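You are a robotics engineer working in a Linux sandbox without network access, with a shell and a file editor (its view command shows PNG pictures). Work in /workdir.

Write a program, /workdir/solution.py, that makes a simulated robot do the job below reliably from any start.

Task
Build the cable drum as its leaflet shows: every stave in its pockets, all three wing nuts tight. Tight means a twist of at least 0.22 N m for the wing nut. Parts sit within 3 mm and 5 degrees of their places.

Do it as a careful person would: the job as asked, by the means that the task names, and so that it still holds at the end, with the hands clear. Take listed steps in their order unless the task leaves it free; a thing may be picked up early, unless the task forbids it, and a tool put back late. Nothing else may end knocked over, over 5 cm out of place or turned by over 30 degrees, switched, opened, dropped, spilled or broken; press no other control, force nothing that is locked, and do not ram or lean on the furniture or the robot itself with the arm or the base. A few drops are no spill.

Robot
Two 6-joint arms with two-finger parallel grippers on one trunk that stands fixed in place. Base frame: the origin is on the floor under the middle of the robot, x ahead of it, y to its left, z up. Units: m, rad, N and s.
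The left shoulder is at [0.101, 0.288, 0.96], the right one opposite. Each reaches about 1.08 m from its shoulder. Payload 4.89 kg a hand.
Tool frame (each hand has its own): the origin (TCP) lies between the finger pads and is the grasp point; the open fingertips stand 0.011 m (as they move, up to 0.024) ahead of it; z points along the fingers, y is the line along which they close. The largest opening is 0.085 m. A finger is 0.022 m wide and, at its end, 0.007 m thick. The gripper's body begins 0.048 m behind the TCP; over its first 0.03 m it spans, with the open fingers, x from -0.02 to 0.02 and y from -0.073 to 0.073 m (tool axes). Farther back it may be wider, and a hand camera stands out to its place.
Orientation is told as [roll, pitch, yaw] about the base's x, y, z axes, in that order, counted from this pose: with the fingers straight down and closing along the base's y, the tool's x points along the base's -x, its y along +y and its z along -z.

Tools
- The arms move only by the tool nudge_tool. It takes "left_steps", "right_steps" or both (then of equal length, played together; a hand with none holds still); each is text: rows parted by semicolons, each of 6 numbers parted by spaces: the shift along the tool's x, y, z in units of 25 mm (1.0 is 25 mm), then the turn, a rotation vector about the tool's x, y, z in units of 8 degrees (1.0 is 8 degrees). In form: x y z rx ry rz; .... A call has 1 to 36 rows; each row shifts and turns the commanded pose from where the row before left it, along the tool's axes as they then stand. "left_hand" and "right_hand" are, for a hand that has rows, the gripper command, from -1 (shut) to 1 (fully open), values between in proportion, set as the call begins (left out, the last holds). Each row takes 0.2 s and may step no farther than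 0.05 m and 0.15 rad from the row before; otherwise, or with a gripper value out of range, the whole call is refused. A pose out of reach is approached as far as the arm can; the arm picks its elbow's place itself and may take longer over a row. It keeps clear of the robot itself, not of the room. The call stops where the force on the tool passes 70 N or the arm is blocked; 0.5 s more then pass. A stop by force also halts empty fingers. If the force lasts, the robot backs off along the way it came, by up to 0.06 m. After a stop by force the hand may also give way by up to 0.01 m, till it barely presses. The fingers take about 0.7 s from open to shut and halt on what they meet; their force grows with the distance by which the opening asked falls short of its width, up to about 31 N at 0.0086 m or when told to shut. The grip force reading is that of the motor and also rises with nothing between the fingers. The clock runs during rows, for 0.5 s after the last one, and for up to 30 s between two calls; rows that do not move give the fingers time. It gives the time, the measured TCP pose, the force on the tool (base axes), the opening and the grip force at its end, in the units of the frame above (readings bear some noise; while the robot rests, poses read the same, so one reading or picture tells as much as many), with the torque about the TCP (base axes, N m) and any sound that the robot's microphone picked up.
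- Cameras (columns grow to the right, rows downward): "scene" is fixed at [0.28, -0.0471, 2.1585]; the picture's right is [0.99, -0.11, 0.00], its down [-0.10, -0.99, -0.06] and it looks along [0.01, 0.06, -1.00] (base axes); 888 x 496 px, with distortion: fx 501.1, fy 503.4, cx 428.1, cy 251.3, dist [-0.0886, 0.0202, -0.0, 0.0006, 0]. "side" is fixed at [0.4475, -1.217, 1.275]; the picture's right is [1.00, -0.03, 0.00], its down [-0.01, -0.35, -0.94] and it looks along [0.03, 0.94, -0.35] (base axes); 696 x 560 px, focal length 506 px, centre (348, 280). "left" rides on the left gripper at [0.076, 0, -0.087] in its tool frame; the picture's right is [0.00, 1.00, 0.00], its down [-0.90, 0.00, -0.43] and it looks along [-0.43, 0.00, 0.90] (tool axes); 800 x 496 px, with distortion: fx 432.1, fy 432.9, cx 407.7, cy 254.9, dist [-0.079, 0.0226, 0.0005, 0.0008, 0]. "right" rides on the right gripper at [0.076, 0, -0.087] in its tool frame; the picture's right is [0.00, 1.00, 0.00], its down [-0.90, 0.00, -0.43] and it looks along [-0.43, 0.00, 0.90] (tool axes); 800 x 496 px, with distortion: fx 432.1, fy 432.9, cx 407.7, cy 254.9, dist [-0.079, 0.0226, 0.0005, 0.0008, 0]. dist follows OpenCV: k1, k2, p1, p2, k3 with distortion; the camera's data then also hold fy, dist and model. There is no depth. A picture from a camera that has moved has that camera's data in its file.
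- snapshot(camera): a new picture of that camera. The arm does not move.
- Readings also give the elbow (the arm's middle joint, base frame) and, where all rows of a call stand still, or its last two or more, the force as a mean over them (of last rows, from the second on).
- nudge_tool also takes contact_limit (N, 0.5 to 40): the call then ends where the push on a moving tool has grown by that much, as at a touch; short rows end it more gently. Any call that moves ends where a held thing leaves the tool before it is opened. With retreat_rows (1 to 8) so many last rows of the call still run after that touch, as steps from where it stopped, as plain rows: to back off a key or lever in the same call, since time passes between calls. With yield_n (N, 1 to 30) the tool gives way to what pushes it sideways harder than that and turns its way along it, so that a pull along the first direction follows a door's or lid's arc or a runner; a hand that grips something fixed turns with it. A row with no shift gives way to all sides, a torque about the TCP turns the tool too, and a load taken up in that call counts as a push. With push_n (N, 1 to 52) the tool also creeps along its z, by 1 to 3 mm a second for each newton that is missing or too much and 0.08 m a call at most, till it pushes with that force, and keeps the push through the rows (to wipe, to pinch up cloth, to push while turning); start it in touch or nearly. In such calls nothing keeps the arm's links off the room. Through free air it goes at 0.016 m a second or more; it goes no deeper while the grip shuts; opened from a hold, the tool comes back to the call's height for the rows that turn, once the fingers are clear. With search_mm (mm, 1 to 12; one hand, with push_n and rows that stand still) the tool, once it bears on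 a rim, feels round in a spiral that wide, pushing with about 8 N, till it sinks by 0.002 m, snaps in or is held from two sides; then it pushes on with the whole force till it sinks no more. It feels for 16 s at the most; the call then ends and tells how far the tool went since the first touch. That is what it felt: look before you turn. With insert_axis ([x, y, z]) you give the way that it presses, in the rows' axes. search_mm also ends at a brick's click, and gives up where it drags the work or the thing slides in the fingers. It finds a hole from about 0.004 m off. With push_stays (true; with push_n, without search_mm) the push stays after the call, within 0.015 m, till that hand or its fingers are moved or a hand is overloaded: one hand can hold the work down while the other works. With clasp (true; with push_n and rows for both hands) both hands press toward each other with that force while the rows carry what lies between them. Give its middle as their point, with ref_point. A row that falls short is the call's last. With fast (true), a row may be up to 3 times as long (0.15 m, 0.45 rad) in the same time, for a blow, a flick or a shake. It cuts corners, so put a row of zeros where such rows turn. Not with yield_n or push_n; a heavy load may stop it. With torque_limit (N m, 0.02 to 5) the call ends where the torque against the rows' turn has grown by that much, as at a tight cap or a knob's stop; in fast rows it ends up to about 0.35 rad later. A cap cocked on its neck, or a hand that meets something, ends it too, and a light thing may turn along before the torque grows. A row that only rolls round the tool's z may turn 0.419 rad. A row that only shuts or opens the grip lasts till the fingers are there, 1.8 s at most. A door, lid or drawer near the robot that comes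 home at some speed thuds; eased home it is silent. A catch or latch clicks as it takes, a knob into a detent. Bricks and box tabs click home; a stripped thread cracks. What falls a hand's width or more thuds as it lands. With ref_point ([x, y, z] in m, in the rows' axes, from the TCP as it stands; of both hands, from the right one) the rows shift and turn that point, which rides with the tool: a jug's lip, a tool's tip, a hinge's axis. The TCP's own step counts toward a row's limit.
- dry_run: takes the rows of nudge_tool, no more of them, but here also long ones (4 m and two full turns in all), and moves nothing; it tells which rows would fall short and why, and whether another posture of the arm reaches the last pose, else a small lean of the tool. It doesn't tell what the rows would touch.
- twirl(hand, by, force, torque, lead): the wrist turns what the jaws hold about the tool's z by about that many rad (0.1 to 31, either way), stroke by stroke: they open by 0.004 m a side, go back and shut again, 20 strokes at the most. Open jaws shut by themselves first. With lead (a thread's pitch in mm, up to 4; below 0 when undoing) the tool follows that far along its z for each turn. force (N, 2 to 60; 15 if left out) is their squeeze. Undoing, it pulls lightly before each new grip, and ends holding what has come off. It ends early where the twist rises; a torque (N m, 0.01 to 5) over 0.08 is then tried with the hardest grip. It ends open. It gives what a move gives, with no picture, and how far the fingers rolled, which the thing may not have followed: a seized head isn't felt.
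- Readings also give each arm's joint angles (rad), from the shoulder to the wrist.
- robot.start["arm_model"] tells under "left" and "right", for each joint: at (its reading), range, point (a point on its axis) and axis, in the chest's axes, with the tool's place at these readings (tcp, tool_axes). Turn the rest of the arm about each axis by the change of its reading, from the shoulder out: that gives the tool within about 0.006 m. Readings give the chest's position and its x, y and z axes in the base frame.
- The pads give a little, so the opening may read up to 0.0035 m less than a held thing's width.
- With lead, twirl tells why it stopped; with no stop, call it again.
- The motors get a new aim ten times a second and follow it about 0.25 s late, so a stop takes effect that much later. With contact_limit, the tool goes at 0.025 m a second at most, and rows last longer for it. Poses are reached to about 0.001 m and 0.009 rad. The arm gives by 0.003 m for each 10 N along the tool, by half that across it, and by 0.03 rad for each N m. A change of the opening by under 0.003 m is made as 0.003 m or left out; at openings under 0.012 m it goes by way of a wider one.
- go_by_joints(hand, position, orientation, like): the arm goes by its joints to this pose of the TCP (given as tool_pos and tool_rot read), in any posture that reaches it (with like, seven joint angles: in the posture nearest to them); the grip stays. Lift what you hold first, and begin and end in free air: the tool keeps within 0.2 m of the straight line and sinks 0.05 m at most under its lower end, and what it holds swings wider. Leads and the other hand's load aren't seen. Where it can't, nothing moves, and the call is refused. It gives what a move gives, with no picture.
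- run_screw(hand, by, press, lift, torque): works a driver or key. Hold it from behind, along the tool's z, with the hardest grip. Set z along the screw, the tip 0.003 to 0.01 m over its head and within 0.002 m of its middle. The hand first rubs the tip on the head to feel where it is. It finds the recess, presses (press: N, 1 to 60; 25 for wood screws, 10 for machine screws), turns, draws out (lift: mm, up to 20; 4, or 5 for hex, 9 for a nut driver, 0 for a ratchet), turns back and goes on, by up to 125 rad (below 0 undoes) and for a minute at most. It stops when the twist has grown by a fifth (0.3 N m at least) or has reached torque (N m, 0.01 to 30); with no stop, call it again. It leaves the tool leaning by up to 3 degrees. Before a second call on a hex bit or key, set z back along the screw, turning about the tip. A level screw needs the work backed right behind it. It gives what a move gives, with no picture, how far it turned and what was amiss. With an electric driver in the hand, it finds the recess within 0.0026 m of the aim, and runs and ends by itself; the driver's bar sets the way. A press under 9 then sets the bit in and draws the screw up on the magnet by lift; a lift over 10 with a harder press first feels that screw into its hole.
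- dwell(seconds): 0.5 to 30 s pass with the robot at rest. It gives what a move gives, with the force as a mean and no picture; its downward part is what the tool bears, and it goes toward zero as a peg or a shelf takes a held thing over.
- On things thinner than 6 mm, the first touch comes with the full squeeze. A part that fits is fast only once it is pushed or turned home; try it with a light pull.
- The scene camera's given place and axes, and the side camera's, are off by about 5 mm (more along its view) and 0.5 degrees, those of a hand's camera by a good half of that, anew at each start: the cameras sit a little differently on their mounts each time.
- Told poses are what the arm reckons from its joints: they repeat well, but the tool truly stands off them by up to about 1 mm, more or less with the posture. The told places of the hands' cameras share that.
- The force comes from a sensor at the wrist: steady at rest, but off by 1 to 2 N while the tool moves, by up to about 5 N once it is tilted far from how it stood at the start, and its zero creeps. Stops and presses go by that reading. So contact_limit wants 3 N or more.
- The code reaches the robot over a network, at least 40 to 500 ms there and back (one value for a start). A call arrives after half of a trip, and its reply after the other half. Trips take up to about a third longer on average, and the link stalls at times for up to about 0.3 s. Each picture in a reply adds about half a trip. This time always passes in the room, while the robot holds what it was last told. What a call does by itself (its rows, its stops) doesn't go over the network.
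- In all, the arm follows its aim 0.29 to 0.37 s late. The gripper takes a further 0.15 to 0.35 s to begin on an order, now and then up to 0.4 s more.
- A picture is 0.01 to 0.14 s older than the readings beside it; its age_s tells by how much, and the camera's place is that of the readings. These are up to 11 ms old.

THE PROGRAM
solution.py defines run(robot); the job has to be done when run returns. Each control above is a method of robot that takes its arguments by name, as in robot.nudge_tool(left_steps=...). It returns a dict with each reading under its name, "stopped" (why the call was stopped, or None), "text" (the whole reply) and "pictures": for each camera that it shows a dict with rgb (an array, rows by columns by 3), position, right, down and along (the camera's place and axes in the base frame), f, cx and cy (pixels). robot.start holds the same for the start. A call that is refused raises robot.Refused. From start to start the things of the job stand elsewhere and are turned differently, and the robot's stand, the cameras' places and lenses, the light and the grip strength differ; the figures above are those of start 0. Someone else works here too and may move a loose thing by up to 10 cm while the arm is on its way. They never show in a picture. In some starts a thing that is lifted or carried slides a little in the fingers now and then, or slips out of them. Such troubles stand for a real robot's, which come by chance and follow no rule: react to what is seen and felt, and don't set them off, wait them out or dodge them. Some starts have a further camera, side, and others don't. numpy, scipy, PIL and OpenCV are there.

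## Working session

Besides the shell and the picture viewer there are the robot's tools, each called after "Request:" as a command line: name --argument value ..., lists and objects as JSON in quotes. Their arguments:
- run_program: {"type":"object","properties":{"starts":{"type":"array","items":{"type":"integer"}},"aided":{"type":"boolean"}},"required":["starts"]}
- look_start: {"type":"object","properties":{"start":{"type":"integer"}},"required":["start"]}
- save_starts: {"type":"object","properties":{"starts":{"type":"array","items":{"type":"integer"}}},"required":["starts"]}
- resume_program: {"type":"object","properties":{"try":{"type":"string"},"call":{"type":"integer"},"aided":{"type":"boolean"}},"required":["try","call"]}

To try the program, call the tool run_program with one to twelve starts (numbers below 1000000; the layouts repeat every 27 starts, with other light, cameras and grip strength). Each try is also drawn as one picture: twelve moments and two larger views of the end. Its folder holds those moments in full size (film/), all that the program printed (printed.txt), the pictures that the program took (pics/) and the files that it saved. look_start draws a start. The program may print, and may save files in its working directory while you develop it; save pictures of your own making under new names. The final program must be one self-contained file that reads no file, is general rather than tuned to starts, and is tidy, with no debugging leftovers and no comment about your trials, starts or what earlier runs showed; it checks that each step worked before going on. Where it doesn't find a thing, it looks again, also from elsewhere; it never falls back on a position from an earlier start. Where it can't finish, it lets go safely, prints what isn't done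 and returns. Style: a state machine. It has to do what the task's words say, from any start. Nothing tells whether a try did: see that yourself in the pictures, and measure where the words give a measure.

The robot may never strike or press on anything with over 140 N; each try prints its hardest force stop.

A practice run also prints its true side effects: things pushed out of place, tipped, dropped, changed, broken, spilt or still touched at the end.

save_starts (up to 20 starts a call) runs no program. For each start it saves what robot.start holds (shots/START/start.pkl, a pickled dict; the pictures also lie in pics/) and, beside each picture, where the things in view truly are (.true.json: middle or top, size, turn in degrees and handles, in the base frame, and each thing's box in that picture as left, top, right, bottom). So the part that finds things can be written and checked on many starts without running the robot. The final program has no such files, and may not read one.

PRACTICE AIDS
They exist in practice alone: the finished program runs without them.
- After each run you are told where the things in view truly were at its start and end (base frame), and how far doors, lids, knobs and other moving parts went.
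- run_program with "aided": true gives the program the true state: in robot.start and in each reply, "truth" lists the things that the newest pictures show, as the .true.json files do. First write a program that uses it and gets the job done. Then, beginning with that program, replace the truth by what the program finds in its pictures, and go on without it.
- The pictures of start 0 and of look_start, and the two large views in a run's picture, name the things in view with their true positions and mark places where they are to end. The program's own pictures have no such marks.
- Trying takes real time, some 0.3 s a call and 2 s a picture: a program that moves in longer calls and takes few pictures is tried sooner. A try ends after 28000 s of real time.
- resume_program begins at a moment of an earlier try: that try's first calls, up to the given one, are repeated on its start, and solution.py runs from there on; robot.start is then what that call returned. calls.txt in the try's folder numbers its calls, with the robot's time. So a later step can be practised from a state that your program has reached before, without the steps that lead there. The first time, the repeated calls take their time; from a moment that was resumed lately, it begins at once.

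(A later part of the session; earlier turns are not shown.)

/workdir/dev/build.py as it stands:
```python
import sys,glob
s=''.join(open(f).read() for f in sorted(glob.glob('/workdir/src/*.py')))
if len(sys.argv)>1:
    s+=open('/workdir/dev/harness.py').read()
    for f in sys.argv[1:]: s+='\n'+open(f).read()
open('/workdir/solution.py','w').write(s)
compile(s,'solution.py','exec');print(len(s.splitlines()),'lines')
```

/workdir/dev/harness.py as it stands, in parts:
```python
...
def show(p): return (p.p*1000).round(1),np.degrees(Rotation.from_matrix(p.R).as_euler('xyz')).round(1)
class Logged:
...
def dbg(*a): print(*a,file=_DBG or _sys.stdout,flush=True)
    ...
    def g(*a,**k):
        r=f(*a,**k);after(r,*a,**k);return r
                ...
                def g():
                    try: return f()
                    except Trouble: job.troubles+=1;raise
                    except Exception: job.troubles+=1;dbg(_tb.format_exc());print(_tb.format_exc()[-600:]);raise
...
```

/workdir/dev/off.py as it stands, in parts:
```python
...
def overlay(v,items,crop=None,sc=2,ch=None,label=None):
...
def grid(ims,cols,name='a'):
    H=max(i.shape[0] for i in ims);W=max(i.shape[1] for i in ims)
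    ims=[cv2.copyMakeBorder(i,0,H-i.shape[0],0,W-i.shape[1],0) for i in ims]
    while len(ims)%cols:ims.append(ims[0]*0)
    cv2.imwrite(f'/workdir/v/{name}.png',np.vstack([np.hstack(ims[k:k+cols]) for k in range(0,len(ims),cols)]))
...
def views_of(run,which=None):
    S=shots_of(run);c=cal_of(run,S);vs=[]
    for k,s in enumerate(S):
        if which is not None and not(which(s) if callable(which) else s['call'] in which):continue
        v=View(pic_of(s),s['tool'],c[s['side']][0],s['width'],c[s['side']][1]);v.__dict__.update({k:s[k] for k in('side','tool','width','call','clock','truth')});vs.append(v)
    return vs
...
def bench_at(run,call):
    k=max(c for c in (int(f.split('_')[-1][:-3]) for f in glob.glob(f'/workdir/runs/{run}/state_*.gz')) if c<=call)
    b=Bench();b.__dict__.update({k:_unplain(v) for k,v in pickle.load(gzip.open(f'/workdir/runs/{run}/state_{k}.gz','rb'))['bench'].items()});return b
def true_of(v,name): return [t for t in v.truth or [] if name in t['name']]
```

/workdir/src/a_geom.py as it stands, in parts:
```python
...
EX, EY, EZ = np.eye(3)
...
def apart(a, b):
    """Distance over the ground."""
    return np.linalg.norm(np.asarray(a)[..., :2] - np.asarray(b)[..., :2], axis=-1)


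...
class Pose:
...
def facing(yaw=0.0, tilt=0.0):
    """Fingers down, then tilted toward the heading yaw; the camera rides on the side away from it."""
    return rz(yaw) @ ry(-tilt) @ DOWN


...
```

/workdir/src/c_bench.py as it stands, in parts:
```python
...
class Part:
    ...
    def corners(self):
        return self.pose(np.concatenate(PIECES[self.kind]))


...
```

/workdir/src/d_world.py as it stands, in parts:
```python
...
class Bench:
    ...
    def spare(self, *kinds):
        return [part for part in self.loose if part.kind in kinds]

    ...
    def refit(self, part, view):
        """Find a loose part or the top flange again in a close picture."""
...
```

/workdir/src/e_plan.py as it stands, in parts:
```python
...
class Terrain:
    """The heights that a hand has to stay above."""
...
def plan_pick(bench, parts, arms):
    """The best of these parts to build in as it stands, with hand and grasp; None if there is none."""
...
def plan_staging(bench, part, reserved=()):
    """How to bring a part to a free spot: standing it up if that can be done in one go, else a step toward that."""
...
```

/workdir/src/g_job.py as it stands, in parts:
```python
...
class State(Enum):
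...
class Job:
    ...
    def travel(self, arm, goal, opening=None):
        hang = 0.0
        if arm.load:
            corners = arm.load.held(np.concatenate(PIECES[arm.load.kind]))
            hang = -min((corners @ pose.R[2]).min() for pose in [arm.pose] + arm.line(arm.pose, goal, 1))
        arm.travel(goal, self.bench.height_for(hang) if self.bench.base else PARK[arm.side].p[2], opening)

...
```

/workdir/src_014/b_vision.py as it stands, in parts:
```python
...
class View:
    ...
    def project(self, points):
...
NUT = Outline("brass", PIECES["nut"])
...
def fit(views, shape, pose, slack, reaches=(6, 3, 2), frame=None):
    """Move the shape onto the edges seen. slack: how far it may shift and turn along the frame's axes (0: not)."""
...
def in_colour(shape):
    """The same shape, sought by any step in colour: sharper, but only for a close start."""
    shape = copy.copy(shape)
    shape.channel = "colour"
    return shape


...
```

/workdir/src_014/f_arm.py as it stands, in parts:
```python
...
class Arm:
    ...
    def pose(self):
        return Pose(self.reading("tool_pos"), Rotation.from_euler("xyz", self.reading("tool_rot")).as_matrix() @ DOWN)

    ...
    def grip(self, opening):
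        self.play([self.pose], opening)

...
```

```bash
cd /workdir && cat > dev/x_nuts.py <<'EOF'
RESUME={}
def STOP(job,state): return job.done or job.troubles>8 or job.arms['left'].readings['clock']>760
def choose(job):
    b=job.bench
    if not hasattr(job,'rng'): job.rng=np.random.default_rng(int(job.robot.start['left_tool_pos'][0]*1e4));job.tossing=False
    job.effort=0
    nuts=b.spare('nut')
    if not job.tossing:
        for p in nuts:
            if not p.upright:
                job.transfer=plan_staging(b,p)
                if job.transfer: return State.PICK
                dbg('!! no plan for',*show(p.pose))
        job.tossing=True;b.failed_grasps=[]
    t=plan_pick(b,nuts,job.arms)
    if not t:
        job.tossing=False;return State.SURVEY
    job.transfer=t;return State.PICK
def start_nut(job):
    b=job.bench;arm=job.arms[job.transfer.side];T=Terrain(b)
    spots=T.spots(arm.side,tuple(arm.pose.p+job.rng.uniform(-0.1,0.1,3)),0.03)
    spot=spots[int(job.rng.integers(min(3,len(spots))))]
    job.travel(arm,Pose(spot+EZ*job.rng.uniform(0.05,0.12),facing(job.rng.uniform(-1,1),job.rng.uniform(-0.7,0.3))))
    arm.load=None;arm.grip(0.06);dbg('toss',f'[{job.robot.n}]',spot)
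    return State.CHOOSE
Job.choose=choose;Job.start_nut=start_nut
EOF
python3 dev/build.py dev/x_nuts.py
```

```text
2092 lines
```

Request:
run_program --starts '[25,26,1,9]' --aided true

```text
start 25: the program ran to its end; ended at 819 s after 278 calls; force stops 0; side effects: none; picture: runs/015_start25/film.png
truly, at the start (base frame, m): bolted drum flange middle [0.856, -0.054, 0.806], turned -87.0 degrees; bushed drum flange middle [0.81, -0.355, 0.783], turned -90.0 degrees; drum stave middle [0.82, 0.163, 0.796], turned -90.0 degrees; drum stave middle [0.82, 0.235, 0.796], turned -90.0 degrees; drum stave middle [0.82, 0.307, 0.796], turned -90.0 degrees; drum stave middle [0.875, 0.163, 0.796], turned -90.0 degrees; drum stave middle [0.875, 0.235, 0.796], turned -90.0 degrees; drum stave middle [0.875, 0.307, 0.796], turned -90.0 degrees; drum stave middle [0.93, 0.163, 0.796], turned -90.0 degrees; drum stave middle [0.93, 0.235, 0.796], turned -90.0 degrees; drum stave middle [0.93, 0.307, 0.796], turned -90.0 degrees; thick washer middle [0.657, -0.105, 0.744], turned 54.0 degrees; thick washer middle [0.629, 0.087, 0.744], turned -121.0 degrees; thick washer middle [0.69, 0.122, 0.744], turned 10.0 degrees; wing nut middle [0.749, 0.374, 0.748], turned 149.0 degrees; wing nut middle [0.691, 0.02, 0.748], turned 70.0 degrees
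truly, at the end (base frame, m): bolted drum flange middle [0.856, -0.054, 0.806], turned -87.0 degrees; bushed drum flange middle [0.81, -0.355, 0.783], turned -90.0 degrees; drum stave middle [0.82, 0.163, 0.796], turned -90.0 degrees; drum stave middle [0.82, 0.235, 0.796], turned -90.0 degrees; drum stave middle [0.82, 0.307, 0.796], turned -90.0 degrees; drum stave middle [0.875, 0.163, 0.796], turned -90.0 degrees; drum stave middle [0.875, 0.235, 0.796], turned -90.0 degrees; drum stave middle [0.875, 0.307, 0.796], turned -90.0 degrees; drum stave middle [0.93, 0.163, 0.796], turned -90.0 degrees; drum stave middle [0.93, 0.235, 0.796], turned -90.0 degrees; drum stave middle [0.93, 0.307, 0.796], turned -90.0 degrees; thick washer middle [0.657, -0.105, 0.744], turned 54.0 degrees; thick washer middle [0.629, 0.087, 0.744], turned -121.0 degrees; thick washer middle [0.69, 0.122, 0.744], turned 10.0 degrees; wing nut middle [0.616, 0.3, 0.75], turned -14.0 degrees; wing nut middle [0.651, 0.013, 0.75], turned -28.0 degrees
t 818.9 real 1399

start 26: the program ran to its end; ended at 788 s after 323 calls; force stops 0; side effects: none; picture: runs/015_start26/film.png
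truly, at the start (base frame, m): bolted drum flange middle [0.871, -0.071, 0.806], turned -96.0 degrees; bushed drum flange middle [0.81, -0.355, 0.783], turned -90.0 degrees; drum stave middle [0.82, 0.163, 0.796], turned -90.0 degrees; drum stave middle [0.82, 0.235, 0.796], turned -90.0 degrees; drum stave middle [0.82, 0.307, 0.796], turned -90.0 degrees; drum stave middle [0.875, 0.163, 0.796], turned -90.0 degrees; drum stave middle [0.875, 0.235, 0.796], turned -90.0 degrees; drum stave middle [0.875, 0.307, 0.796], turned -90.0 degrees; drum stave middle [0.93, 0.163, 0.796], turned -90.0 degrees; drum stave middle [0.93, 0.235, 0.796], turned -90.0 degrees; drum stave middle [0.93, 0.307, 0.796], turned -90.0 degrees; thick washer middle [0.738, 0.122, 0.744], turned -17.0 degrees; thick washer middle [1.068, 0.294, 0.744], turned 121.0 degrees; thick washer middle [0.696, 0.179, 0.744], turned 138.0 degrees; wing nut middle [0.96, 0.168, 0.748], turned 75.0 degrees; wing nut middle [0.717, 0.259, 0.748], turned -88.0 degrees
truly, at the end (base frame, m): bolted drum flange middle [0.871, -0.071, 0.806], turned -96.0 degrees; bushed drum flange middle [0.81, -0.355, 0.783], turned -90.0 degrees; drum stave middle [0.82, 0.163, 0.796], turned -90.0 degrees; drum stave middle [0.82, 0.235, 0.796], turned -90.0 degrees; drum stave middle [0.82, 0.307, 0.796], turned -90.0 degrees; drum stave middle [0.875, 0.163, 0.796], turned -90.0 degrees; drum stave middle [0.875, 0.235, 0.796], turned -90.0 degrees; drum stave middle [0.875, 0.307, 0.796], turned -90.0 degrees; drum stave middle [0.93, 0.163, 0.796], turned -90.0 degrees; drum stave middle [0.93, 0.235, 0.796], turned -90.0 degrees; drum stave middle [0.93, 0.307, 0.796], turned -90.0 degrees; thick washer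 middle [0.738, 0.122, 0.744], turned -17.0 degrees; thick washer middle [1.068, 0.294, 0.744], turned 121.0 degrees; thick washer middle [0.696, 0.179, 0.744], turned 138.0 degrees; wing nut middle [0.96, 0.168, 0.748], turned 75.0 degrees; wing nut middle [0.673, 0.262, 0.747], turned -54.0 degrees
[220] PICK: the fingers missed the nut
[275] PICK: the fingers missed the nut
t 787.9 real 1220

start 1: the program ran to its end; ended at 765 s after 305 calls; force stops 0; side effects: cd nut2 on the floor; picture: runs/015_start1/film.png
truly, at the start (base frame, m): bolted drum flange middle [0.789, -0.087, 0.806], turned -180.0 degrees; bushed drum flange middle [0.81, -0.355, 0.783], turned -90.0 degrees; drum stave middle [0.82, 0.163, 0.796], turned -90.0 degrees; drum stave middle [0.82, 0.235, 0.796], turned -90.0 degrees; drum stave middle [0.82, 0.307, 0.796], turned -90.0 degrees; drum stave middle [0.875, 0.163, 0.796], turned -90.0 degrees; drum stave middle [0.875, 0.235, 0.796], turned -90.0 degrees; drum stave middle [0.875, 0.307, 0.796], turned -90.0 degrees; drum stave middle [0.93, 0.163, 0.796], turned -90.0 degrees; drum stave middle [0.93, 0.235, 0.796], turned -90.0 degrees; drum stave middle [0.93, 0.307, 0.796], turned -90.0 degrees; thick washer middle [0.677, 0.247, 0.744], turned 46.0 degrees; thick washer middle [0.77, 0.229, 0.744], turned 152.0 degrees; thick washer middle [0.914, 0.09, 0.744], turned 109.0 degrees; wing nut middle [0.625, -0.2, 0.748], turned 97.0 degrees; wing nut middle [0.719, 0.103, 0.748], turned 59.0 degrees
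truly, at the end (base frame, m): bolted drum flange middle [0.789, -0.087, 0.806], turned -180.0 degrees; bushed drum flange middle [0.81, -0.355, 0.783], turned -90.0 degrees; drum stave middle [0.82, 0.163, 0.796], turned -90.0 degrees; drum stave middle [0.82, 0.235, 0.796], turned -90.0 degrees; drum stave middle [0.82, 0.307, 0.796], turned -90.0 degrees; drum stave middle [0.875, 0.163, 0.796], turned -90.0 degrees; drum stave middle [0.875, 0.235, 0.796], turned -90.0 degrees; drum stave middle [0.875, 0.307, 0.796], turned -90.0 degrees; drum stave middle [0.93, 0.163, 0.796], turned -90.0 degrees; drum stave middle [0.93, 0.235, 0.796], turned -90.0 degrees; drum stave middle [0.93, 0.307, 0.796], turned -90.0 degrees; thick washer middle [0.677, 0.247, 0.744], turned 46.0 degrees; thick washer middle [0.77, 0.229, 0.744], turned 152.0 degrees; thick washer middle [0.914, 0.09, 0.744], turned 109.0 degrees; wing nut middle [0.687, -0.193, 0.747], turned 30.0 degrees; wing nut middle [0.621, 0.082, 0.747], turned -7.0 degrees
[24] PICK: the fingers missed the nut
[130] PICK: the fingers missed the nut
[180] PICK: the nut is not where it was
[249] START_NUT: the nut has slipped
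t 764.7 real 1161

start 9: the program ran to its end; ended at 773 s after 300 calls; force stops 0; side effects: cd nut0 is still touched; picture: runs/015_start9/film.png
truly, at the start (base frame, m): bolted drum flange middle [0.748, -0.08, 0.806], turned 86.0 degrees; bushed drum flange middle [0.81, -0.355, 0.783], turned -90.0 degrees; drum stave middle [0.82, 0.163, 0.796], turned -90.0 degrees; drum stave middle [0.82, 0.235, 0.796], turned -90.0 degrees; drum stave middle [0.82, 0.307, 0.796], turned -90.0 degrees; drum stave middle [0.875, 0.163, 0.796], turned -90.0 degrees; drum stave middle [0.875, 0.235, 0.796], turned -90.0 degrees; drum stave middle [0.875, 0.307, 0.796], turned -90.0 degrees; drum stave middle [0.93, 0.163, 0.796], turned -90.0 degrees; drum stave middle [0.93, 0.235, 0.796], turned -90.0 degrees; drum stave middle [0.93, 0.307, 0.796], turned -90.0 degrees; thick washer middle [0.662, 0.112, 0.744], turned 120.0 degrees; thick washer middle [0.769, 0.412, 0.744], turned 56.0 degrees; thick washer middle [0.998, 0.198, 0.744], turned -59.0 degrees; wing nut middle [0.711, 0.424, 0.748], turned -40.0 degrees; wing nut middle [0.745, 0.21, 0.748], turned -119.0 degrees
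truly, at the end (base frame, m): bolted drum flange middle [0.748, -0.08, 0.806], turned 86.0 degrees; bushed drum flange middle [0.81, -0.355, 0.783], turned -90.0 degrees; drum stave middle [0.82, 0.163, 0.796], turned -90.0 degrees; drum stave middle [0.82, 0.235, 0.796], turned -90.0 degrees; drum stave middle [0.82, 0.307, 0.796], turned -90.0 degrees; drum stave middle [0.875, 0.163, 0.796], turned -90.0 degrees; drum stave middle [0.875, 0.235, 0.796], turned -90.0 degrees; drum stave middle [0.875, 0.307, 0.796], turned -90.0 degrees; drum stave middle [0.93, 0.163, 0.796], turned -90.0 degrees; drum stave middle [0.93, 0.235, 0.796], turned -90.0 degrees; drum stave middle [0.93, 0.307, 0.796], turned -90.0 degrees; thick washer middle [0.662, 0.112, 0.744], turned 120.0 degrees; thick washer middle [0.769, 0.412, 0.744], turned 56.0 degrees; thick washer middle [0.998, 0.198, 0.744], turned -59.0 degrees; wing nut middle [0.69, 0.425, 0.795], turned -111.0 degrees; wing nut middle [0.632, 0.196, 0.748], turned -69.0 degrees
[61] STAGE: the nut is not where it was
[84] PICK: stopped in row 1 (left hand): the held thing left the tool; the commanded pose is now the measured one
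[173] PICK: the nut is not where it was
[193] PICK: the fingers met something on their way down
[215] PICK: the fingers met something on their way down
[246] STAGE: the nut is not where it was
t 772.4 real 1083
```

```bash
cd /workdir; cat > /tmp/nuts.py <<'EOF'
import re,sys
for run in sys.argv[1:]:
    print('==',run)
    out=[]
    for l in open(f'/workdir/runs/{run}/debug.txt'):
        l=l.rstrip()
        m=re.match(r'\[(\d+)\] PICK t \S+ real \d+ (\w+) nut (\[.*?\]) (\[.*?\]) grasp (\[.*?\]) (\[.*?\]) (\S+)( goal (\[.*?\]) (\[.*?\]))?',l)
        f=lambda s:' '.join('%.0f'%float(x) for x in s.strip('[]').split())
        if m:
            if m[8] or True: out.append(f"\n{m[1]} {m[2][0]} ({f(m[3])}) e({f(m[4])}) g({f(m[6])}) w{float(m[7])*1000:.0f}"+(f" ->({f(m[9])}) e({f(m[10])})" if m[8] else ' TOSS'))
        elif 'refit nut' in l:
            m=re.search(r'moved (\[.*?\]) to (\[.*?\]) (\[.*?\])',l);out.append(f" | d({f(m[1])}) e({f(m[3])})")
        elif l.startswith('!!'): out.append(' '+l[:70])
        elif 'UPDATE' in l: out.append('\n  U'+l.split('UPDATE')[1][:3])
        elif l.strip().startswith('nut ['):
            m=re.search(r'(\[.*?\]) (\[.*?\])',l);out.append(f" ({f(m[1])})e({f(m[2])})")
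    print(''.join(out))
EOF
python3 /tmp/nuts.py 015_start25 015_start26 015_start1 015_start9 | grep -v TOSS.\*[0-9]\)$
```

```text
== 015_start25

  U 7  (651 193 748)e(90 0 -37) (750 374 748)e(90 0 150) (689 20 748)e(90 0 69)
  U 7  (651 193 748)e(90 0 -37) (750 374 748)e(90 0 150) (692 19 748)e(90 -9 67)
19 l (657 202 748) e(90 0 -37) g(-180 0 -127) w38 ->(647 196 744) e(30 0 68) | d(1 0 0) e(90 0 -35) | d(-1 1 0) e(0 0 67)
34 l (744 365 748) e(90 0 150) g(180 15 60) w38 ->(698 410 742) e(15 0 135) | d(-1 -1 0) e(90 -0 150) | d(-1 -0 0) e(0 0 135)
49 r (682 23 748) e(90 -9 67) g(180 0 -23) w38 ->(681 20 744) e(30 -4 98) | d(-2 -1 0) e(90 0 69) | d(-1 -0 0) e(0 0 104)
  U 8  (651 14 750)e(180 0 152) (686 166 750)e(180 0 143) (616 300 750)e(180 0 166) !! no plan for [650.7  14.3 760.9] [180.   0. 152.] !! no plan for [685.7 166.3 760.9] [180.    0.  143.2] !! no plan for [616.4 300.5 760.9] [180.    0.  165.5]
  U 7  (684 166 750)e(180 0 144) (616 300 750)e(180 0 166) (649 14 750)e(180 0 152) !! no plan for [684.2 166.4 760.9] [180.    0.  143.5] !! no plan for [616.1 300.  760.9] [180.   0. 166.] !! no plan for [649.4  14.1 760.9] [180.   0. 152.]
  U 8  (650 14 750)e(180 0 152) (616 300 750)e(180 0 166) (686 166 750)e(180 0 144) !! no plan for [650.2  13.9 760.9] [180.    0.  151.8] !! no plan for [616.  300.1 760.9] [180.    0.  165.6] !! no plan for [685.6 165.9 760.9] [180.    0.  143.6]
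  U 7  (685 166 750)e(180 0 143) (650 14 750)e(180 0 152) (616 299 750)e(180 0 166) !! no plan for [684.6 166.2 760.9] [180.    0.  143.4] !! no plan for [650.1  13.8 760.9] [180.    0.  151.7] !! no plan for [616.3 299.4 760.9] [180.    0.  165.8]
  U 8  (650 14 750)e(180 0 151) (616 300 750)e(180 0 166) (686 166 750)e(180 0 143) !! no plan for [650.5  13.8 760.9] [180.    0.  151.3] !! no plan for [616.5 299.7 760.9] [180.    0.  165.5] !! no plan for [685.7 165.5 760.9] [180.    0.  143.1]
  U 7  (685 166 750)e(180 0 144) (616 300 750)e(180 0 166) (650 14 750)e(180 0 152) !! no plan for [685.1 165.7 760.9] [180.    0.  143.6] !! no plan for [616.3 299.6 760.9] [180.    0.  166.5] !! no plan for [650.3  13.7 760.9] [180.    0.  151.6]
  U 8  (651 14 750)e(180 0 151) (617 300 750)e(180 0 166) (686 164 750)e(180 0 143) !! no plan for [651.   14.5 760.9] [180.    0.  151.4] !! no plan for [616.8 299.8 760.9] [180.   0. 166.] !! no plan for [685.6 164.4 760.9] [180.    0.  142.9]
  U 7  (616 300 750)e(180 0 166) (684 167 750)e(180 0 143) (650 14 750)e(180 0 152) !! no plan for [615.8 300.  760.9] [180.    0.  165.8] !! no plan for [684.2 167.  760.9] [180.    0.  143.1] !! no plan for [649.9  14.2 760.9] [180.    0.  151.6]
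  U 8  (651 14 750)e(180 0 152) (686 165 750)e(180 0 144) (616 299 750)e(180 0 166) !! no plan for [650.8  13.9 760.9] [180.    0.  151.7] !! no plan for [685.8 165.4 760.9] [180.    0.  143.7] !! no plan for [615.8 299.  760.9] [180.   0. 166.]
  U 7  (685 166 750)e(180 0 144) (650 14 750)e(180 0 152) (616 300 750)e(180 0 166) !! no plan for [684.9 166.5 760.9] [180.    0.  143.6] !! no plan for [649.9  14.2 760.9] [180.    0.  151.7] !! no plan for [615.8 300.5 760.9] [180.    0.  166.2]
  U 8  (650 14 750)e(180 0 152) (686 166 750)e(180 0 143) (616 300 750)e(180 0 166)
== 015_start26

  U 7  (664 241 748)e(90 0 -111) (717 259 748)e(90 0 -89)
  U 7  (718 258 748)e(90 0 -88) (665 239 748)e(90 0 -110)
  U 15 (717 259 748)e(90 0 -89) (665 239 748)e(90 -0 -110)
  U 20 (717 258 748)e(90 0 -88) (960 168 748)e(90 0 76) (665 239 748)e(90 -0 -110)
49 l (727 259 748) e(90 0 -88) g(-180 0 -178) w38 ->(672 323 744) e(30 0 22) | d(1 0 0) e(90 -0 -88) | d(-1 1 0) e(0 0 23) !! no plan for [949.3 170.6 747.8] [90.   0.  76.4]
63 l (675 236 748) e(90 -0 -110) g(180 0 160) w38 ->(664 239 744) e(30 0 -158) | d(-0 -0 0) e(90 0 -112) | d(1 -1 0) e(0 0 -157) !! no plan for [949.3 170.6 747.8] [90.   0.  76.4]
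  U 8  (959 169 748)e(90 0 76) (666 270 748)e(90 18 65) (622 314 746)e(119 0 -96) !! no plan for [948.7 171.4 747.8] [90.   0.  75.8]
114 l (657 274 748) e(90 18 65) g(180 0 -25) w38 ->(672 255 744) e(29 9 142) | d(-1 1 0) e(90 18 65) | d(-0 -1 0) e(0 0 138) !! no plan for [948.7 171.4 747.8] [90.   0.  75.8]
128 l (631 313 751) e(119 0 -96) g(-180 30 174) w38 ->(637 322 744) e(30 0 112) | d(1 -0 0) e(119 0 -95) | d(-1 -1 0) e(0 -0 114) !! no plan for [948.7 171.4 747.8] [90.   0.  75.8]
  U 7  (653 351 748)e(90 -18 -44) (684 326 748)e(90 -18 -26)
  U 15 (685 325 748)e(90 -9 -22) (653 351 748)e(90 0 -37)
  U 20 (684 325 748)e(90 -18 -26) (653 351 748)e(90 -18 -44) (960 169 748)e(90 0 76)
202 l (689 335 748) e(90 -18 -26) g(180 0 98) w10 ->(680 284 748) e(90 -18 -22) | d(0 -1 0) e(90 -18 -26) | d(-1 1 0) e(90 -18 -22)
215 l (661 358 748) e(90 -18 -44) g(-180 0 -134) w38 ->(649 352 744) e(29 -9 83) | d(-0 -0 0) e(90 -18 -44) !! [220] PICK: the fingers missed the nut
  U 8  (676 275 748)e(90 0 -19) (671 388 746)e(119 0 161)
  U 15 (960 169 748)e(90 0 76) (671 388 746)e(119 0 162) (676 275 748)e(90 -18 -21) !! no plan for [949.9 171.8 747.8] [90.   0.  76.1]
256 l (668 380 751) e(119 0 162) g(180 30 72) w38 ->(668 392 744) e(30 0 45) | d(-1 -2 0) e(119 0 162) | d(-0 0 0) e(0 0 45) !! no plan for [949.9 171.8 747.8] [90.   0.  76.1]
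271 l (680 285 748) e(90 -18 -21) g(-180 0 -111) w38 ->(671 276 744) e(29 -9 83) | d(-0 0 0) e(90 -18 -22) !! [275] PICK: the fingers missed the nut
  U 7  (669 392 750)e(0 0 46) (673 262 746)e(119 0 -51)
  U 15 (669 392 750)e(0 0 45) (674 262 746)e(119 0 -52)
  U 20 (669 392 750)e(0 0 45) (960 169 748)e(90 0 76) (672 261 748)e(90 18 -50)
== 015_start1

  U 7  (623 -200 749)e(90 0 96) (633 -34 749)e(90 0 -87) (716 103 749)e(90 0 58)
  U 7  (623 -199 748)e(90 0 96) (634 -34 748)e(90 0 -87) (717 104 748)e(90 0 59)
19 r (612 -200 748) e(90 0 96) g(180 -30 -174) w38 ->(645 -210 742) e(15 0 90) | d(1 -1 -0) e(90 9 96) !! [24] PICK: the fingers missed the nut
  U 8  (633 -32 748)e(90 0 -87) (617 -207 748)e(90 -9 50) (718 103 748)e(90 0 60)
44 r (644 -32 748) e(90 0 -87) g(-180 0 -177) w38 ->(632 30 744) e(30 0 135) | d(1 -0 0) e(90 -0 -87) | d(-1 -1 0) e(-0 0 135)
58 r (609 -201 748) e(90 -9 50) g(180 0 -40) w38 ->(633 -206 744) e(30 -4 75) | d(2 1 0) e(90 -18 45) | d(-0 0 0) e(0 0 80)
72 l (709 108 748) e(90 0 60) g(180 0 -30) w38 ->(676 102 744) e(30 0 45) | d(0 0 0) e(90 -0 59) | d(-1 1 0) e(0 0 44)
  U 7  (625 -138 750)e(0 0 52) (600 -25 748)e(90 -18 -8) (617 105 746)e(119 0 -49)
125 r (602 -15 748) e(90 -18 -8) g(-180 0 -98) w38 ->(631 28 744) e(29 -9 106) | d(0 -1 0) e(90 -18 -7) !! [130] PICK: the fingers missed the nut
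  U 8  (625 -139 750)e(0 0 52) (617 106 746)e(119 0 -49)
  U 15 (626 -139 750)e(0 0 52) (616 106 746)e(119 0 -50)
  U 20 (626 -139 750)e(0 0 52) (617 105 746)e(119 0 -52)
178 l (624 111 752) e(119 0 -52) g(-180 30 -142) w38 ->(644 110 744) e(30 0 45) !! [180] PICK: the nut is not where it was
  U 7  (625 -138 750)e(0 0 52) (616 105 746)e(119 0 -49)
  U 15 (626 -139 750)e(0 0 52) (616 105 746)e(119 0 -49)
  U 20 (626 -139 750)e(0 0 52) (617 105 746)e(119 0 -47)
227 l (624 112 752) e(119 0 -47) g(180 -50 43) w38 ->(643 108 744) e(30 0 68) | d(0 -1 0) e(119 0 -49) | d(-1 -0 0) e(0 0 69)
240 r (626 -139 739) e(0 0 52) g(-180 0 142) w38 TOSS | d(-0 -0 0) e(0 0 52) !! [249] START_NUT: the nut has slipped
  U 8  (686 -192 746)e(119 0 -148) (641 110 750)e(0 0 70)
  U 15 (640 109 750)e(0 0 71) (686 -192 746)e(119 0 -149)
  U 20 (642 109 750)e(0 0 71) (686 -192 746)e(119 0 -148)
== 015_start9

  U 7  (711 424 748)e(90 0 -41) (746 210 748)e(90 0 -119) (1019 331 748)e(90 0 82)
  U 7  (711 425 748)e(90 0 -41) (746 210 748)e(90 0 -119) (1020 331 748)e(90 0 82)
18 l (718 433 748) e(90 0 -41) g(-180 0 -131) w38 ->(693 432 743) e(30 0 68) | d(-0 -0 0) e(90 -0 -40) | d(-1 0 0) e(0 -0 67)
33 l (755 205 748) e(90 0 -119) g(180 15 151) w38 ->(674 201 741) e(15 0 112) | d(-0 -0 0) e(90 0 -118) | d(-1 -0 0) e(0 0 113)
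46 l (1010 333 748) e(90 0 82) g(180 -15 -8) w38 ->(868 470 748) e(90 0 90) | d(-1 -0 0) e(90 0 82) !! [61] STAGE: the nut is not where it was
  U 8  (692 432 750)e(0 0 69) (674 200 750)e(0 0 113) (880 467 748)e(90 -18 96)
80 l (869 466 748) e(90 -18 96) g(-180 0 -174) w38 ->(868 470 748) e(90 -18 90) | d(-1 1 0) e(90 -18 90) !! [84] PICK: stopped in row 1 (left hand): the held thing left the to
  U 7  (859 472 750)e(0 0 129) (692 433 750)e(0 0 68) (672 201 750)e(0 0 112)
  U 8  (888 452 748)e(90 -9 -36) (629 169 748)e(90 -18 -56) (716 420 746)e(119 0 19)
142 l (895 460 748) e(90 -9 -36) g(-180 0 -126) w38 ->(801 492 743) e(30 -4 98) | d(-0 0 0) e(90 -18 -38) | d(-1 -0 0) e(0 0 98)
157 l (638 175 748) e(90 -18 -56) g(-180 0 -146) w38 ->(640 189 743) e(29 -9 16) | d(-0 -0 0) e(90 -18 -56) | d(0 -0 0) e(0 0 18)
171 l (713 428 751) e(119 0 19) g(180 30 -71) w38 ->(693 426 743) e(30 0 68) !! [173] PICK: the nut is not where it was
  U 7  (640 190 750)e(0 0 19) (800 492 750)e(0 0 99) (715 421 746)e(119 0 19)
190 l (712 430 751) e(119 0 19) g(-180 0 -100) w10 ->(692 434 748) e(90 0 22) | d(0 -1 0) e(119 0 19) !! [193] PICK: the fingers met something on their way down
  U 8  (801 492 750)e(0 0 98) (716 420 746)e(119 0 18) (641 188 750)e(0 0 19)
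212 l (713 429 751) e(119 0 18) g(180 0 79) w10 ->(692 430 748) e(90 0 22) | d(-1 -1 0) e(119 -0 19) !! [215] PICK: the fingers met something on their way down
  U 7  (640 190 750)e(0 0 19) (801 492 750)e(0 0 99) (714 418 748)e(90 0 17)
232 l (711 428 748) e(90 0 17) g(180 0 -73) w38 ->(691 422 743) e(30 0 68) | d(1 1 0) e(90 0 19) !! [246] STAGE: the nut is not where it was
  U 8  (708 416 746)e(119 0 68) (800 491 750)e(0 0 99) (642 188 750)e(0 0 18)
265 l (699 419 751) e(119 0 68) g(180 30 -22) w38 ->(691 424 743) e(30 0 68) | d(-2 1 0) e(119 0 68) | d(-1 0 0) e(0 0 68)
```

```bash
cd /workdir && cat dev/calls.py; for a in "015_start26 216-221" "015_start26 272-276" "015_start1 126-131" "015_start1 20-25" "015_start9 81-85" "015_start9 158-163" "015_start9 143-148" "015_start26 115-120" "015_start1 59-64"; do echo == $a; python3 dev/calls.py $a | cut -c1-220; done
```

```text
import sys,pickle,numpy as np
def readlog(run):
    out=[];f=open(f'/workdir/runs/{run}/log.pkl','rb')
    while True:
        try: out.append(pickle.load(f))
        except Exception: return out
L=readlog(sys.argv[1]);rng=[]
for a in sys.argv[2:]:
    if a=='-t':continue
    p=a.split('-');rng+=range(int(p[0]),int(p[-1])+1)
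for i in rng:
    if i>=len(L):break
    n,k,r=L[i]
    if n=='snapshot': print(i,'snap',k['camera']);continue
    h='left' if 'left_steps' in k or k.get('hand')=='left' else 'right'
    rows=k.get(h+'_steps','').count(';')+1
    print(i,h[0],f'r{rows}',{a.replace(h+'_',''):round(b,2) if isinstance(b,float) else b for a,b in k.items() if 'steps' not in a},'t',r['clock'],(np.array(r[h+'_tool_pos'])*1000).round(1).tolist(),np.degrees(r[h+'_tool_rot']).round(1).tolist(),'F',r[h+'_contact_force'],'T',r[h+'_wrist_torque'],'w',r[h+'_width'],r[h+'_finger_force'],r['stopped'] or '',r.get('sound') or r.get('sounds') or '')
    if '-t' in sys.argv: print(r['text'])
== 015_start26 216-221
216 l r5 {} t 531.1 [683.7, 258.3, 936.1] [4.0, 1.0, -83.6] F [0.3, -0.2, 0.1] T [0.02, 0.03, -0.02] w 0.0211 0.1  
217 l r22 {'hand': 0.18} t 536.3 [650.6, 347.9, 809.1] [0.1, -0.1, 46.4] F [0.2, 0.4, 0.2] T [-0.06, 0.02, 0.0] w 0.05 0.0  
218 snap left
219 l r10 {'contact_limit': 6} t 539.7 [650.6, 347.9, 764.5] [-0.2, -0.2, 46.0] F [0.1, 0.1, 0.3] T [-0.03, 0.03, 0.0] w 0.05 0.1  
220 l r1 {'hand': -1.0} t 541.5 [651.5, 348.0, 767.8] [-0.3, -0.3, 46.1] F [-0.2, -0.1, 8.3] T [0.02, 0.03, 0.01] w 0.0152 43.9  
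221 l r1 {'hand': -0.45} t 543.7 [651.6, 348.1, 768.1] [-0.2, -0.2, 46.1] F [0.0, 0.0, 0.2] T [0.0, -0.01, 0.0] w 0.0229 0.0  
== 015_start26 272-276
272 l r21 {'hand': 0.18} t 665.7 [674.1, 271.2, 808.3] [0.0, -0.1, 68.6] F [-0.1, 0.2, 0.3] T [-0.04, 0.0, 0.02] w 0.0503 0.1  
273 snap left
274 l r10 {'contact_limit': 6} t 668.9 [674.6, 271.0, 764.7] [0.0, -0.1, 67.6] F [0.0, 0.2, 0.0] T [-0.04, 0.01, 0.01] w 0.0503 0.1  
275 l r1 {'hand': -1.0} t 671.4 [673.0, 272.2, 772.9] [0.9, -0.4, 67.8] F [-7.2, 3.9, 20.8] T [0.21, 0.59, -0.01] w 0.0185 43.5  
276 l r1 {'hand': -0.38} t 673.8 [673.0, 272.3, 774.1] [0.8, -0.3, 67.8] F [0.4, 0.5, -0.3] T [-0.06, 0.07, -0.01] w 0.0266 0.1  
== 015_start1 126-131
126 l r12 {} t 304.8 [481.3, 420.8, 1062.6] [0.2, 0.4, -0.4] F [0.2, -0.6, -0.3] T [0.09, 0.04, -0.03] w 0.0848 0.0  
127 r r16 {'hand': 0.18} t 308.9 [600.3, -30.2, 809.0] [-0.1, 0.0, 82.0] F [-0.9, 0.6, -0.4] T [-0.06, -0.15, -0.01] w 0.05 0.0  
128 snap right
129 r r10 {'contact_limit': 6} t 312.3 [599.9, -30.0, 763.8] [-0.1, 0.0, 83.5] F [-0.3, 0.2, 0.4] T [-0.01, -0.05, 0.0] w 0.05 0.0  
130 r r1 {'hand': -1.0} t 313.9 [593.5, -29.3, 764.7] [1.2, 0.1, 84.0] F [-19.4, 1.0, 4.8] T [-0.03, 0.37, 0.16] w 0.0155 37.2  
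131 r r1 {'hand': -0.45} t 316.1 [593.1, -29.3, 765.1] [1.3, 0.1, 84.0] F [-1.2, 0.7, -0.8] T [-0.07, -0.18, -0.02] w 0.0232 0.1  
== 015_start1 20-25
20 l r17 {} t 60.4 [479.5, 420.9, 1059.2] [-0.1, 0.2, -0.1] F [-0.2, -0.3, -0.3] T [0.02, -0.04, -0.01] w 0.0195 0.1  
21 r r13 {'hand': 0.18} t 63.8 [632.6, -198.2, 811.6] [0.0, 30.1, 6.1] F [-0.3, 0.3, 0.2] T [0.01, -0.08, -0.05] w 0.0505 0.2  
22 snap right
23 r r11 {'contact_limit': 6} t 67.4 [634.0, -195.8, 767.2] [-10.1, 29.8, 0.9] F [-0.6, 0.3, 2.5] T [0.07, 0.04, -0.06] w 0.0505 0.2  
24 r r1 {'hand': -1.0} t 69.6 [635.1, -195.5, 768.3] [-10.3, 29.4, 0.5] F [1.0, 0.0, 4.9] T [-0.04, 0.04, -0.06] w 0.0132 35.9  
25 r r1 {'hand': -0.5} t 71.5 [635.0, -195.5, 768.4] [-10.3, 29.4, 0.5] F [-0.1, 0.6, -0.7] T [-0.07, -0.01, -0.04] w 0.0213 0.0  
== 015_start9 81-85
81 l r15 {'hand': 0.18} t 216.8 [883.6, 467.0, 808.5] [-0.3, 0.1, 6.0] F [-0.2, -0.1, 0.0] T [0.04, -0.02, 0.01] w 0.0505 0.0  
82 snap left
83 l r10 {'contact_limit': 6} t 221.0 [883.0, 467.0, 764.5] [0.0, 0.2, -0.2] F [0.4, 0.2, 0.3] T [0.0, 0.06, 0.01] w 0.0505 0.0  
84 l r1 {'hand': -1.0} t 222.9 [882.5, 467.0, 764.3] [0.3, 0.1, -0.3] F [0.0, -0.4, 0.4] T [0.08, 0.01, 0.01] w 0.0141 0.0 stopped in row 1 (left hand): the held thing left the tool; the commanded pose is now the measure
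85 l r5 {} t 224.9 [882.3, 466.6, 809.5] [0.3, 0.1, -0.3] F [0.6, 0.0, 0.0] T [0.02, 0.09, 0.0] w 0.0 24.7  
== 015_start9 158-163
158 l r30 {'hand': 0.18} t 410.0 [625.9, 166.1, 809.4] [0.1, 0.2, 33.7] F [0.2, 0.0, 0.9] T [0.03, 0.03, 0.01] w 0.0502 0.1  
159 snap left
160 l r11 {'contact_limit': 6} t 414.3 [626.5, 166.3, 763.9] [0.1, 0.2, 34.2] F [-0.2, 0.8, 0.1] T [-0.09, -0.01, 0.01] w 0.0505 0.1  
161 l r2 {} t 415.8 [625.6, 166.4, 763.9] [-0.3, -0.2, 34.2] F [0.2, 0.3, 0.0] T [-0.01, 0.04, 0.01] w 0.0505 0.0  
162 l r1 {'hand': -1.0} t 417.4 [625.6, 166.5, 763.8] [-0.2, -0.3, 34.2] F [0.1, -0.1, -0.2] T [0.02, 0.03, 0.01] w 0.0372 31.4  
163 l r5 {} t 419.5 [625.8, 166.4, 809.5] [-0.2, -0.3, 34.2] F [0.4, 0.4, -1.0] T [-0.06, 0.07, -0.01] w 0.0372 31.6  
== 015_start9 143-148
143 l r15 {'hand': 0.18} t 373.2 [886.2, 448.9, 807.4] [0.0, 0.2, 53.7] F [-0.3, 0.2, 0.1] T [-0.01, -0.04, 0.0] w 0.0505 0.1  
144 snap left
145 l r10 {'contact_limit': 6} t 377.3 [883.4, 450.4, 765.1] [-9.1, -0.1, 52.4] F [0.0, 0.3, 0.8] T [0.06, 0.06, -0.02] w 0.0505 0.4  
146 l r2 {} t 378.7 [883.5, 450.4, 765.0] [-9.0, -0.1, 52.5] F [-0.4, -0.1, 3.1] T [0.05, 0.07, 0.01] w 0.0505 0.7  
147 l r2 {} t 380.2 [883.1, 450.8, 764.6] [-8.7, 0.0, 52.5] F [-2.3, -1.9, 5.2] T [0.08, 0.2, 0.04] w 0.0509 1.0  
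148 l r1 {'hand': -1.0} t 382.6 [884.2, 451.5, 765.7] [-8.6, 0.2, 52.4] F [-3.0, 0.7, 8.4] T [0.08, 0.13, 0.03] w 0.038 32.1  
== 015_start26 115-120
115 l r25 {'hand': 0.18} t 292.0 [669.0, 269.2, 808.5] [0.2, -0.3, 155.4] F [0.0, 0.1, 0.1] T [-0.01, -0.01, -0.01] w 0.05 0.0  
116 snap left
117 l r10 {'contact_limit': 6} t 295.2 [669.0, 268.6, 764.0] [-0.1, -0.1, 154.5] F [0.0, 0.0, 0.5] T [0.0, 0.01, 0.0] w 0.05 0.0  
118 l r1 {'hand': -1.0} t 297.4 [669.0, 268.6, 764.0] [-0.1, -0.1, 154.5] F [0.1, 0.4, 0.2] T [-0.04, 0.02, 0.0] w 0.0374 42.6  
119 l r5 {} t 299.2 [668.6, 268.2, 809.3] [-0.1, -0.1, 154.5] F [0.4, -0.2, -0.9] T [0.03, 0.05, -0.02] w 0.0374 42.6  
120 l r36 {} t 307.2 [669.0, 251.0, 936.2] [29.4, 48.9, -75.8] F [-0.5, -1.4, 0.1] T [0.04, -0.02, 0.1] w 0.0374 42.3  
== 015_start1 59-64
59 r r36 {'hand': 0.18} t 150.9 [620.4, -189.2, 935.7] [-3.2, -1.5, 116.9] F [-0.2, 0.3, 0.3] T [-0.01, -0.02, -0.01] w 0.0505 0.0  
60 r r8 {'hand': 0.18} t 153.3 [620.8, -210.6, 809.1] [0.1, 0.0, 139.9] F [-1.1, -0.3, 0.6] T [0.05, -0.18, -0.01] w 0.0505 0.2  
61 snap right
62 r r11 {'contact_limit': 6} t 156.9 [620.0, -211.7, 764.6] [-9.0, 0.2, 135.1] F [-0.7, 0.2, 1.5] T [-0.01, -0.04, -0.01] w 0.0505 0.1  
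63 r r1 {'hand': -1.0} t 159.2 [619.7, -211.9, 765.7] [-8.9, 0.1, 135.2] F [0.3, 0.0, 3.7] T [-0.01, 0.1, 0.02] w 0.038 36.4  
64 r r5 {} t 161.0 [614.7, -216.9, 808.5] [-8.9, 0.1, 135.2] F [-0.1, 0.1, 0.2] T [0.01, 0.01, -0.01] w 0.0375 35.6  
```

```bash
cd /workdir && cat > /tmp/r1.py <<'EOF'
exec(open('/workdir/dev/off.py').read())
ims=[]
for run,calls in [('015_start26',[218,273,116]),('015_start1',[128,61,22]),('015_start9',[82,159,144])]:
    for v in views_of(run,calls):
        b=bench_at(run,v.call)
        p=min(b.spare('nut'),key=lambda p:apart(p.middle,v.tool.p))
        pose=b.refit(p,v)
        f=fit([v],in_colour(NUT),pose,[0.002,0.002,0.0005,0.1,0.1,0.1],(3,2,2))
        c=v.project(pose(EZ*0.0105))
        print(run,v.call,show(pose),'free',show(f.pose),round(f.support,2),'low',round((Part('nut',f.pose).corners[:,2].min()-b.z)*1000,1),[(t['centre'],t['tilt'],t['foot_top_z']) for t in true_of(v,'nut') if apart(t['centre'],pose.p)<0.03])
        ims.append(overlay(v,[],(c[0]-70,c[1]-60,c[0]+70,c[1]+60),3,label=f'{run[4:]} {v.call}'))
grid(ims,3)
EOF
OMP_NUM_THREADS=1 python3 /tmp/r1.py
```

```text
015_start26 116 (array([655.78, 274.92, 747.79]), array([90.  , 18.  , 64.55])) free (array([655.75, 275.07, 747.59]), array([90.11, 16.73, 63.78])) 0.84 low -0.2 [([0.666, 0.27, 0.748], 90, [0.734, 0.761])]
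015_start26 218 (array([660.56, 358.08, 747.79]), array([ 90.  , -18.  , -43.86])) free (array([660.58, 358.23, 747.58]), array([ 90.34, -17.17, -43.42])) 0.88 low -0.2 []
015_start26 273 (array([679.56, 284.79, 747.79]), array([ 90. , -18. , -22.2])) free (array([679.55, 284.88, 747.59]), array([ 89.92, -17.5 , -21.92])) 0.87 low -0.2 [([0.676, 0.275, 0.748], 90, [0.734, 0.761])]
015_start1 22 (array([ 613.45, -200.98,  747.89]), array([90.  ,  9.  , 95.64])) free (array([ 613.39, -201.05,  749.1 ]), array([89.12,  8.01, 95.74])) 0.96 low 1.2 [([0.625, -0.2, 0.748], 90, [0.74, 0.756])]
015_start1 61 (array([ 611.36, -199.97,  747.97]), array([ 90.  , -18.  ,  45.42])) free (array([ 611.24, -199.87,  747.65]), array([ 89.84, -18.01,  45.4 ])) 0.76 low -0.3 [([0.619, -0.208, 0.748], 90, [0.734, 0.761])]
015_start1 128 (array([601.77, -15.66, 747.97]), array([ 90.  , -18.  ,  -6.56])) free (array([601.79, -15.41, 748.03]), array([ 90.12, -24.03,  -8.12])) 0.85 low -1.1 []
015_start9 82 (array([868.37, 466.87, 747.69]), array([ 90.  , -18.  ,  89.61])) free (array([868.55, 466.99, 747.18]), array([ 89.22, -18.64,  89.57])) 0.81 low -0.5 []
015_start9 144 (array([894.52, 460.65, 747.69]), array([ 90.  , -18.  , -37.65])) free (array([894.59, 460.78, 747.41]), array([ 90.01, -18.38, -37.7 ])) 0.86 low -0.3 []
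015_start9 159 (array([637.65, 174.38, 747.69]), array([ 90.  , -18.  , -55.86])) free (array([637.74, 174.45, 747.45]), array([ 89.99, -17.73, -55.76])) 0.82 low -0.2 [([0.629, 0.169, 0.748], 90, [0.734, 0.761])]
```

View /workdir/v/a.png

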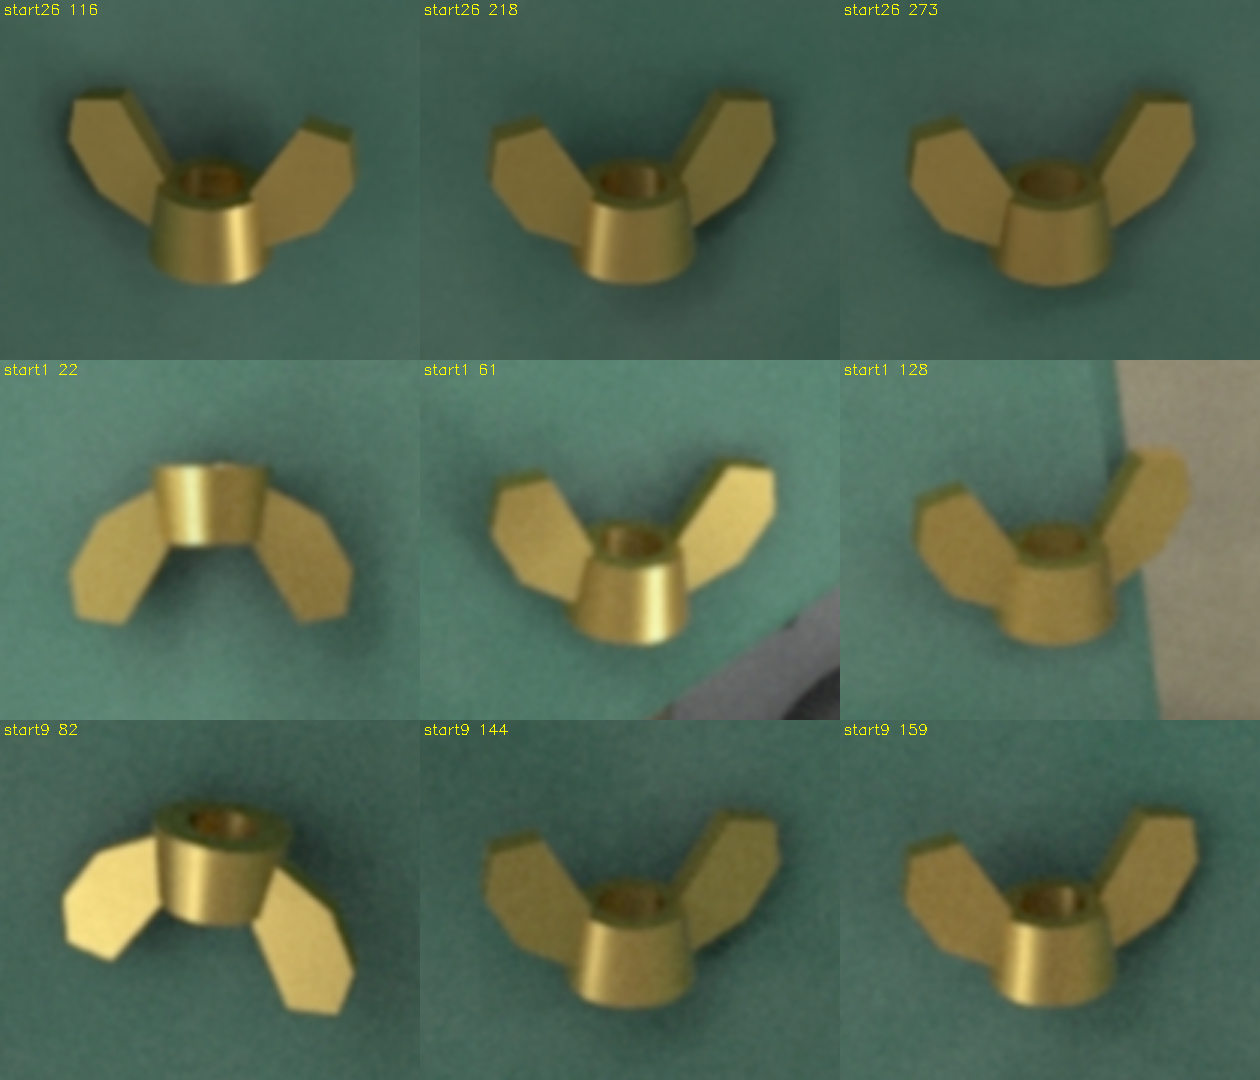

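```bash
cd /workdir && cat > /tmp/r2.py <<'EOF'
exec(open('/workdir/dev/off.py').read())
ims=[]
for run,calls in [('015_start1',[180]),('015_start9',[173,61,246,234])]:
    for v in views_of(run,calls):
        b=bench_at(run,v.call)
        p=min(b.spare('nut'),key=lambda p:apart(p.middle,v.tool.p))
        pose=p.pose
        c=v.project(v.tool.p-EZ*0.06)
        print(run,v.call,show(pose),[(t['centre'],t['tilt'],t['yaw']) for t in true_of(v,'nut')])
        ims.append(overlay(v,[(NUT,pose)],(c[0]-100,c[1]-90,c[0]+100,c[1]+60),2,label=f'{run[4:]} {v.call}'))
        ims.append(overlay(v,[],(c[0]-100,c[1]-90,c[0]+100,c[1]+60),2,ch='brass'))
grid(ims,4)
EOF
OMP_NUM_THREADS=1 python3 /tmp/r2.py; grep -B1 -A3 "\[180\]" runs/015_start1/debug.txt | cut -c1-150;  grep  "\[173\]\|\[234\]\|\[61\]" runs/015_start9/debug.txt | cut -c1-150
```

```text
015_start1 180 (array([624.38, 110.73, 751.6 ]), array([119.  ,   0.  , -52.47])) [([0.627, -0.139, 0.75], 0, 51.0), ([0.618, 0.105, 0.747], 119, 131.0)]
015_start9 61 (array([691.97, 432.43, 739.11]), array([ 0.  , -0.  , 67.08])) [([0.692, 0.433, 0.75], 0, 67.0), ([0.673, 0.2, 0.75], 0, 113.0)]
015_start9 173 (array([712.61, 428.32, 751.31]), array([119.  ,   0.  ,  19.04])) [([0.715, 0.42, 0.747], 119, -161.0), ([0.641, 0.189, 0.75], 0, -162.0)]
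015_start9 234 (array([710.84, 428.09, 747.71]), array([90.  ,  0.  , 17.27])) [([0.715, 0.42, 0.747], 119, -161.0), ([0.641, 0.189, 0.75], 0, -162.0)]
015_start9 246 (array([710.84, 428.09, 747.71]), array([90.  ,  0.  , 17.27])) [([0.707, 0.416, 0.747], 119, -113.0), ([0.641, 0.189, 0.75], 0, -162.0)]
[178] PICK t 424.2 real 730 left nut [624.4 110.7 751.6] [119.    0.  -52.5] grasp [609.4  99.2 766.1] [-180.    30.  -142.5] 0.038 goal [644.3 109.7 
     [180] track refit d [-0.3  0.9  0. ] ang 3.5 sup 0.44 36
     [180] track refit d [0.2 0.3 0. ] ang 0.1 sup 0.40 33
!! [180] PICK: the nut is not where it was
[180] RECOVER t 446.9 real 748
[181] SURVEY t 449.3 real 750
     [197] drum [787.7 -86.7 754.4] [ 0.   0.  30.2]
     [197] UPDATE 7 z 739.4 
     [61] track refit d [-0.  -1.2  0. ] ang 3.6 sup 0.33 25
     [61] track refit d [ 0.  -0.1  0. ] ang 0.1 sup 0.38 28
!! [61] STAGE: the nut is not where it was
[61] RECOVER t 160.8 real 241
     [173] track refit d [-0.  -0.1  0. ] ang 0.3 sup 0.43 35
     [173] track refit d [-0.1  0.3  0. ] ang 0.0 sup 0.40 33
!! [173] PICK: the nut is not where it was
[173] RECOVER t 441.4 real 699
     [234] track refit d [-0.8  0.3  0. ] ang 1.8 sup 0.61 47
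     [234] track refit d [-0.1  0.5  0. ] ang 0.1 sup 0.61 47
     [234] refit nut moved [1.2 1.3 0. ] to [712.1 429.4 747.7] [90.   0.  19.1]
```

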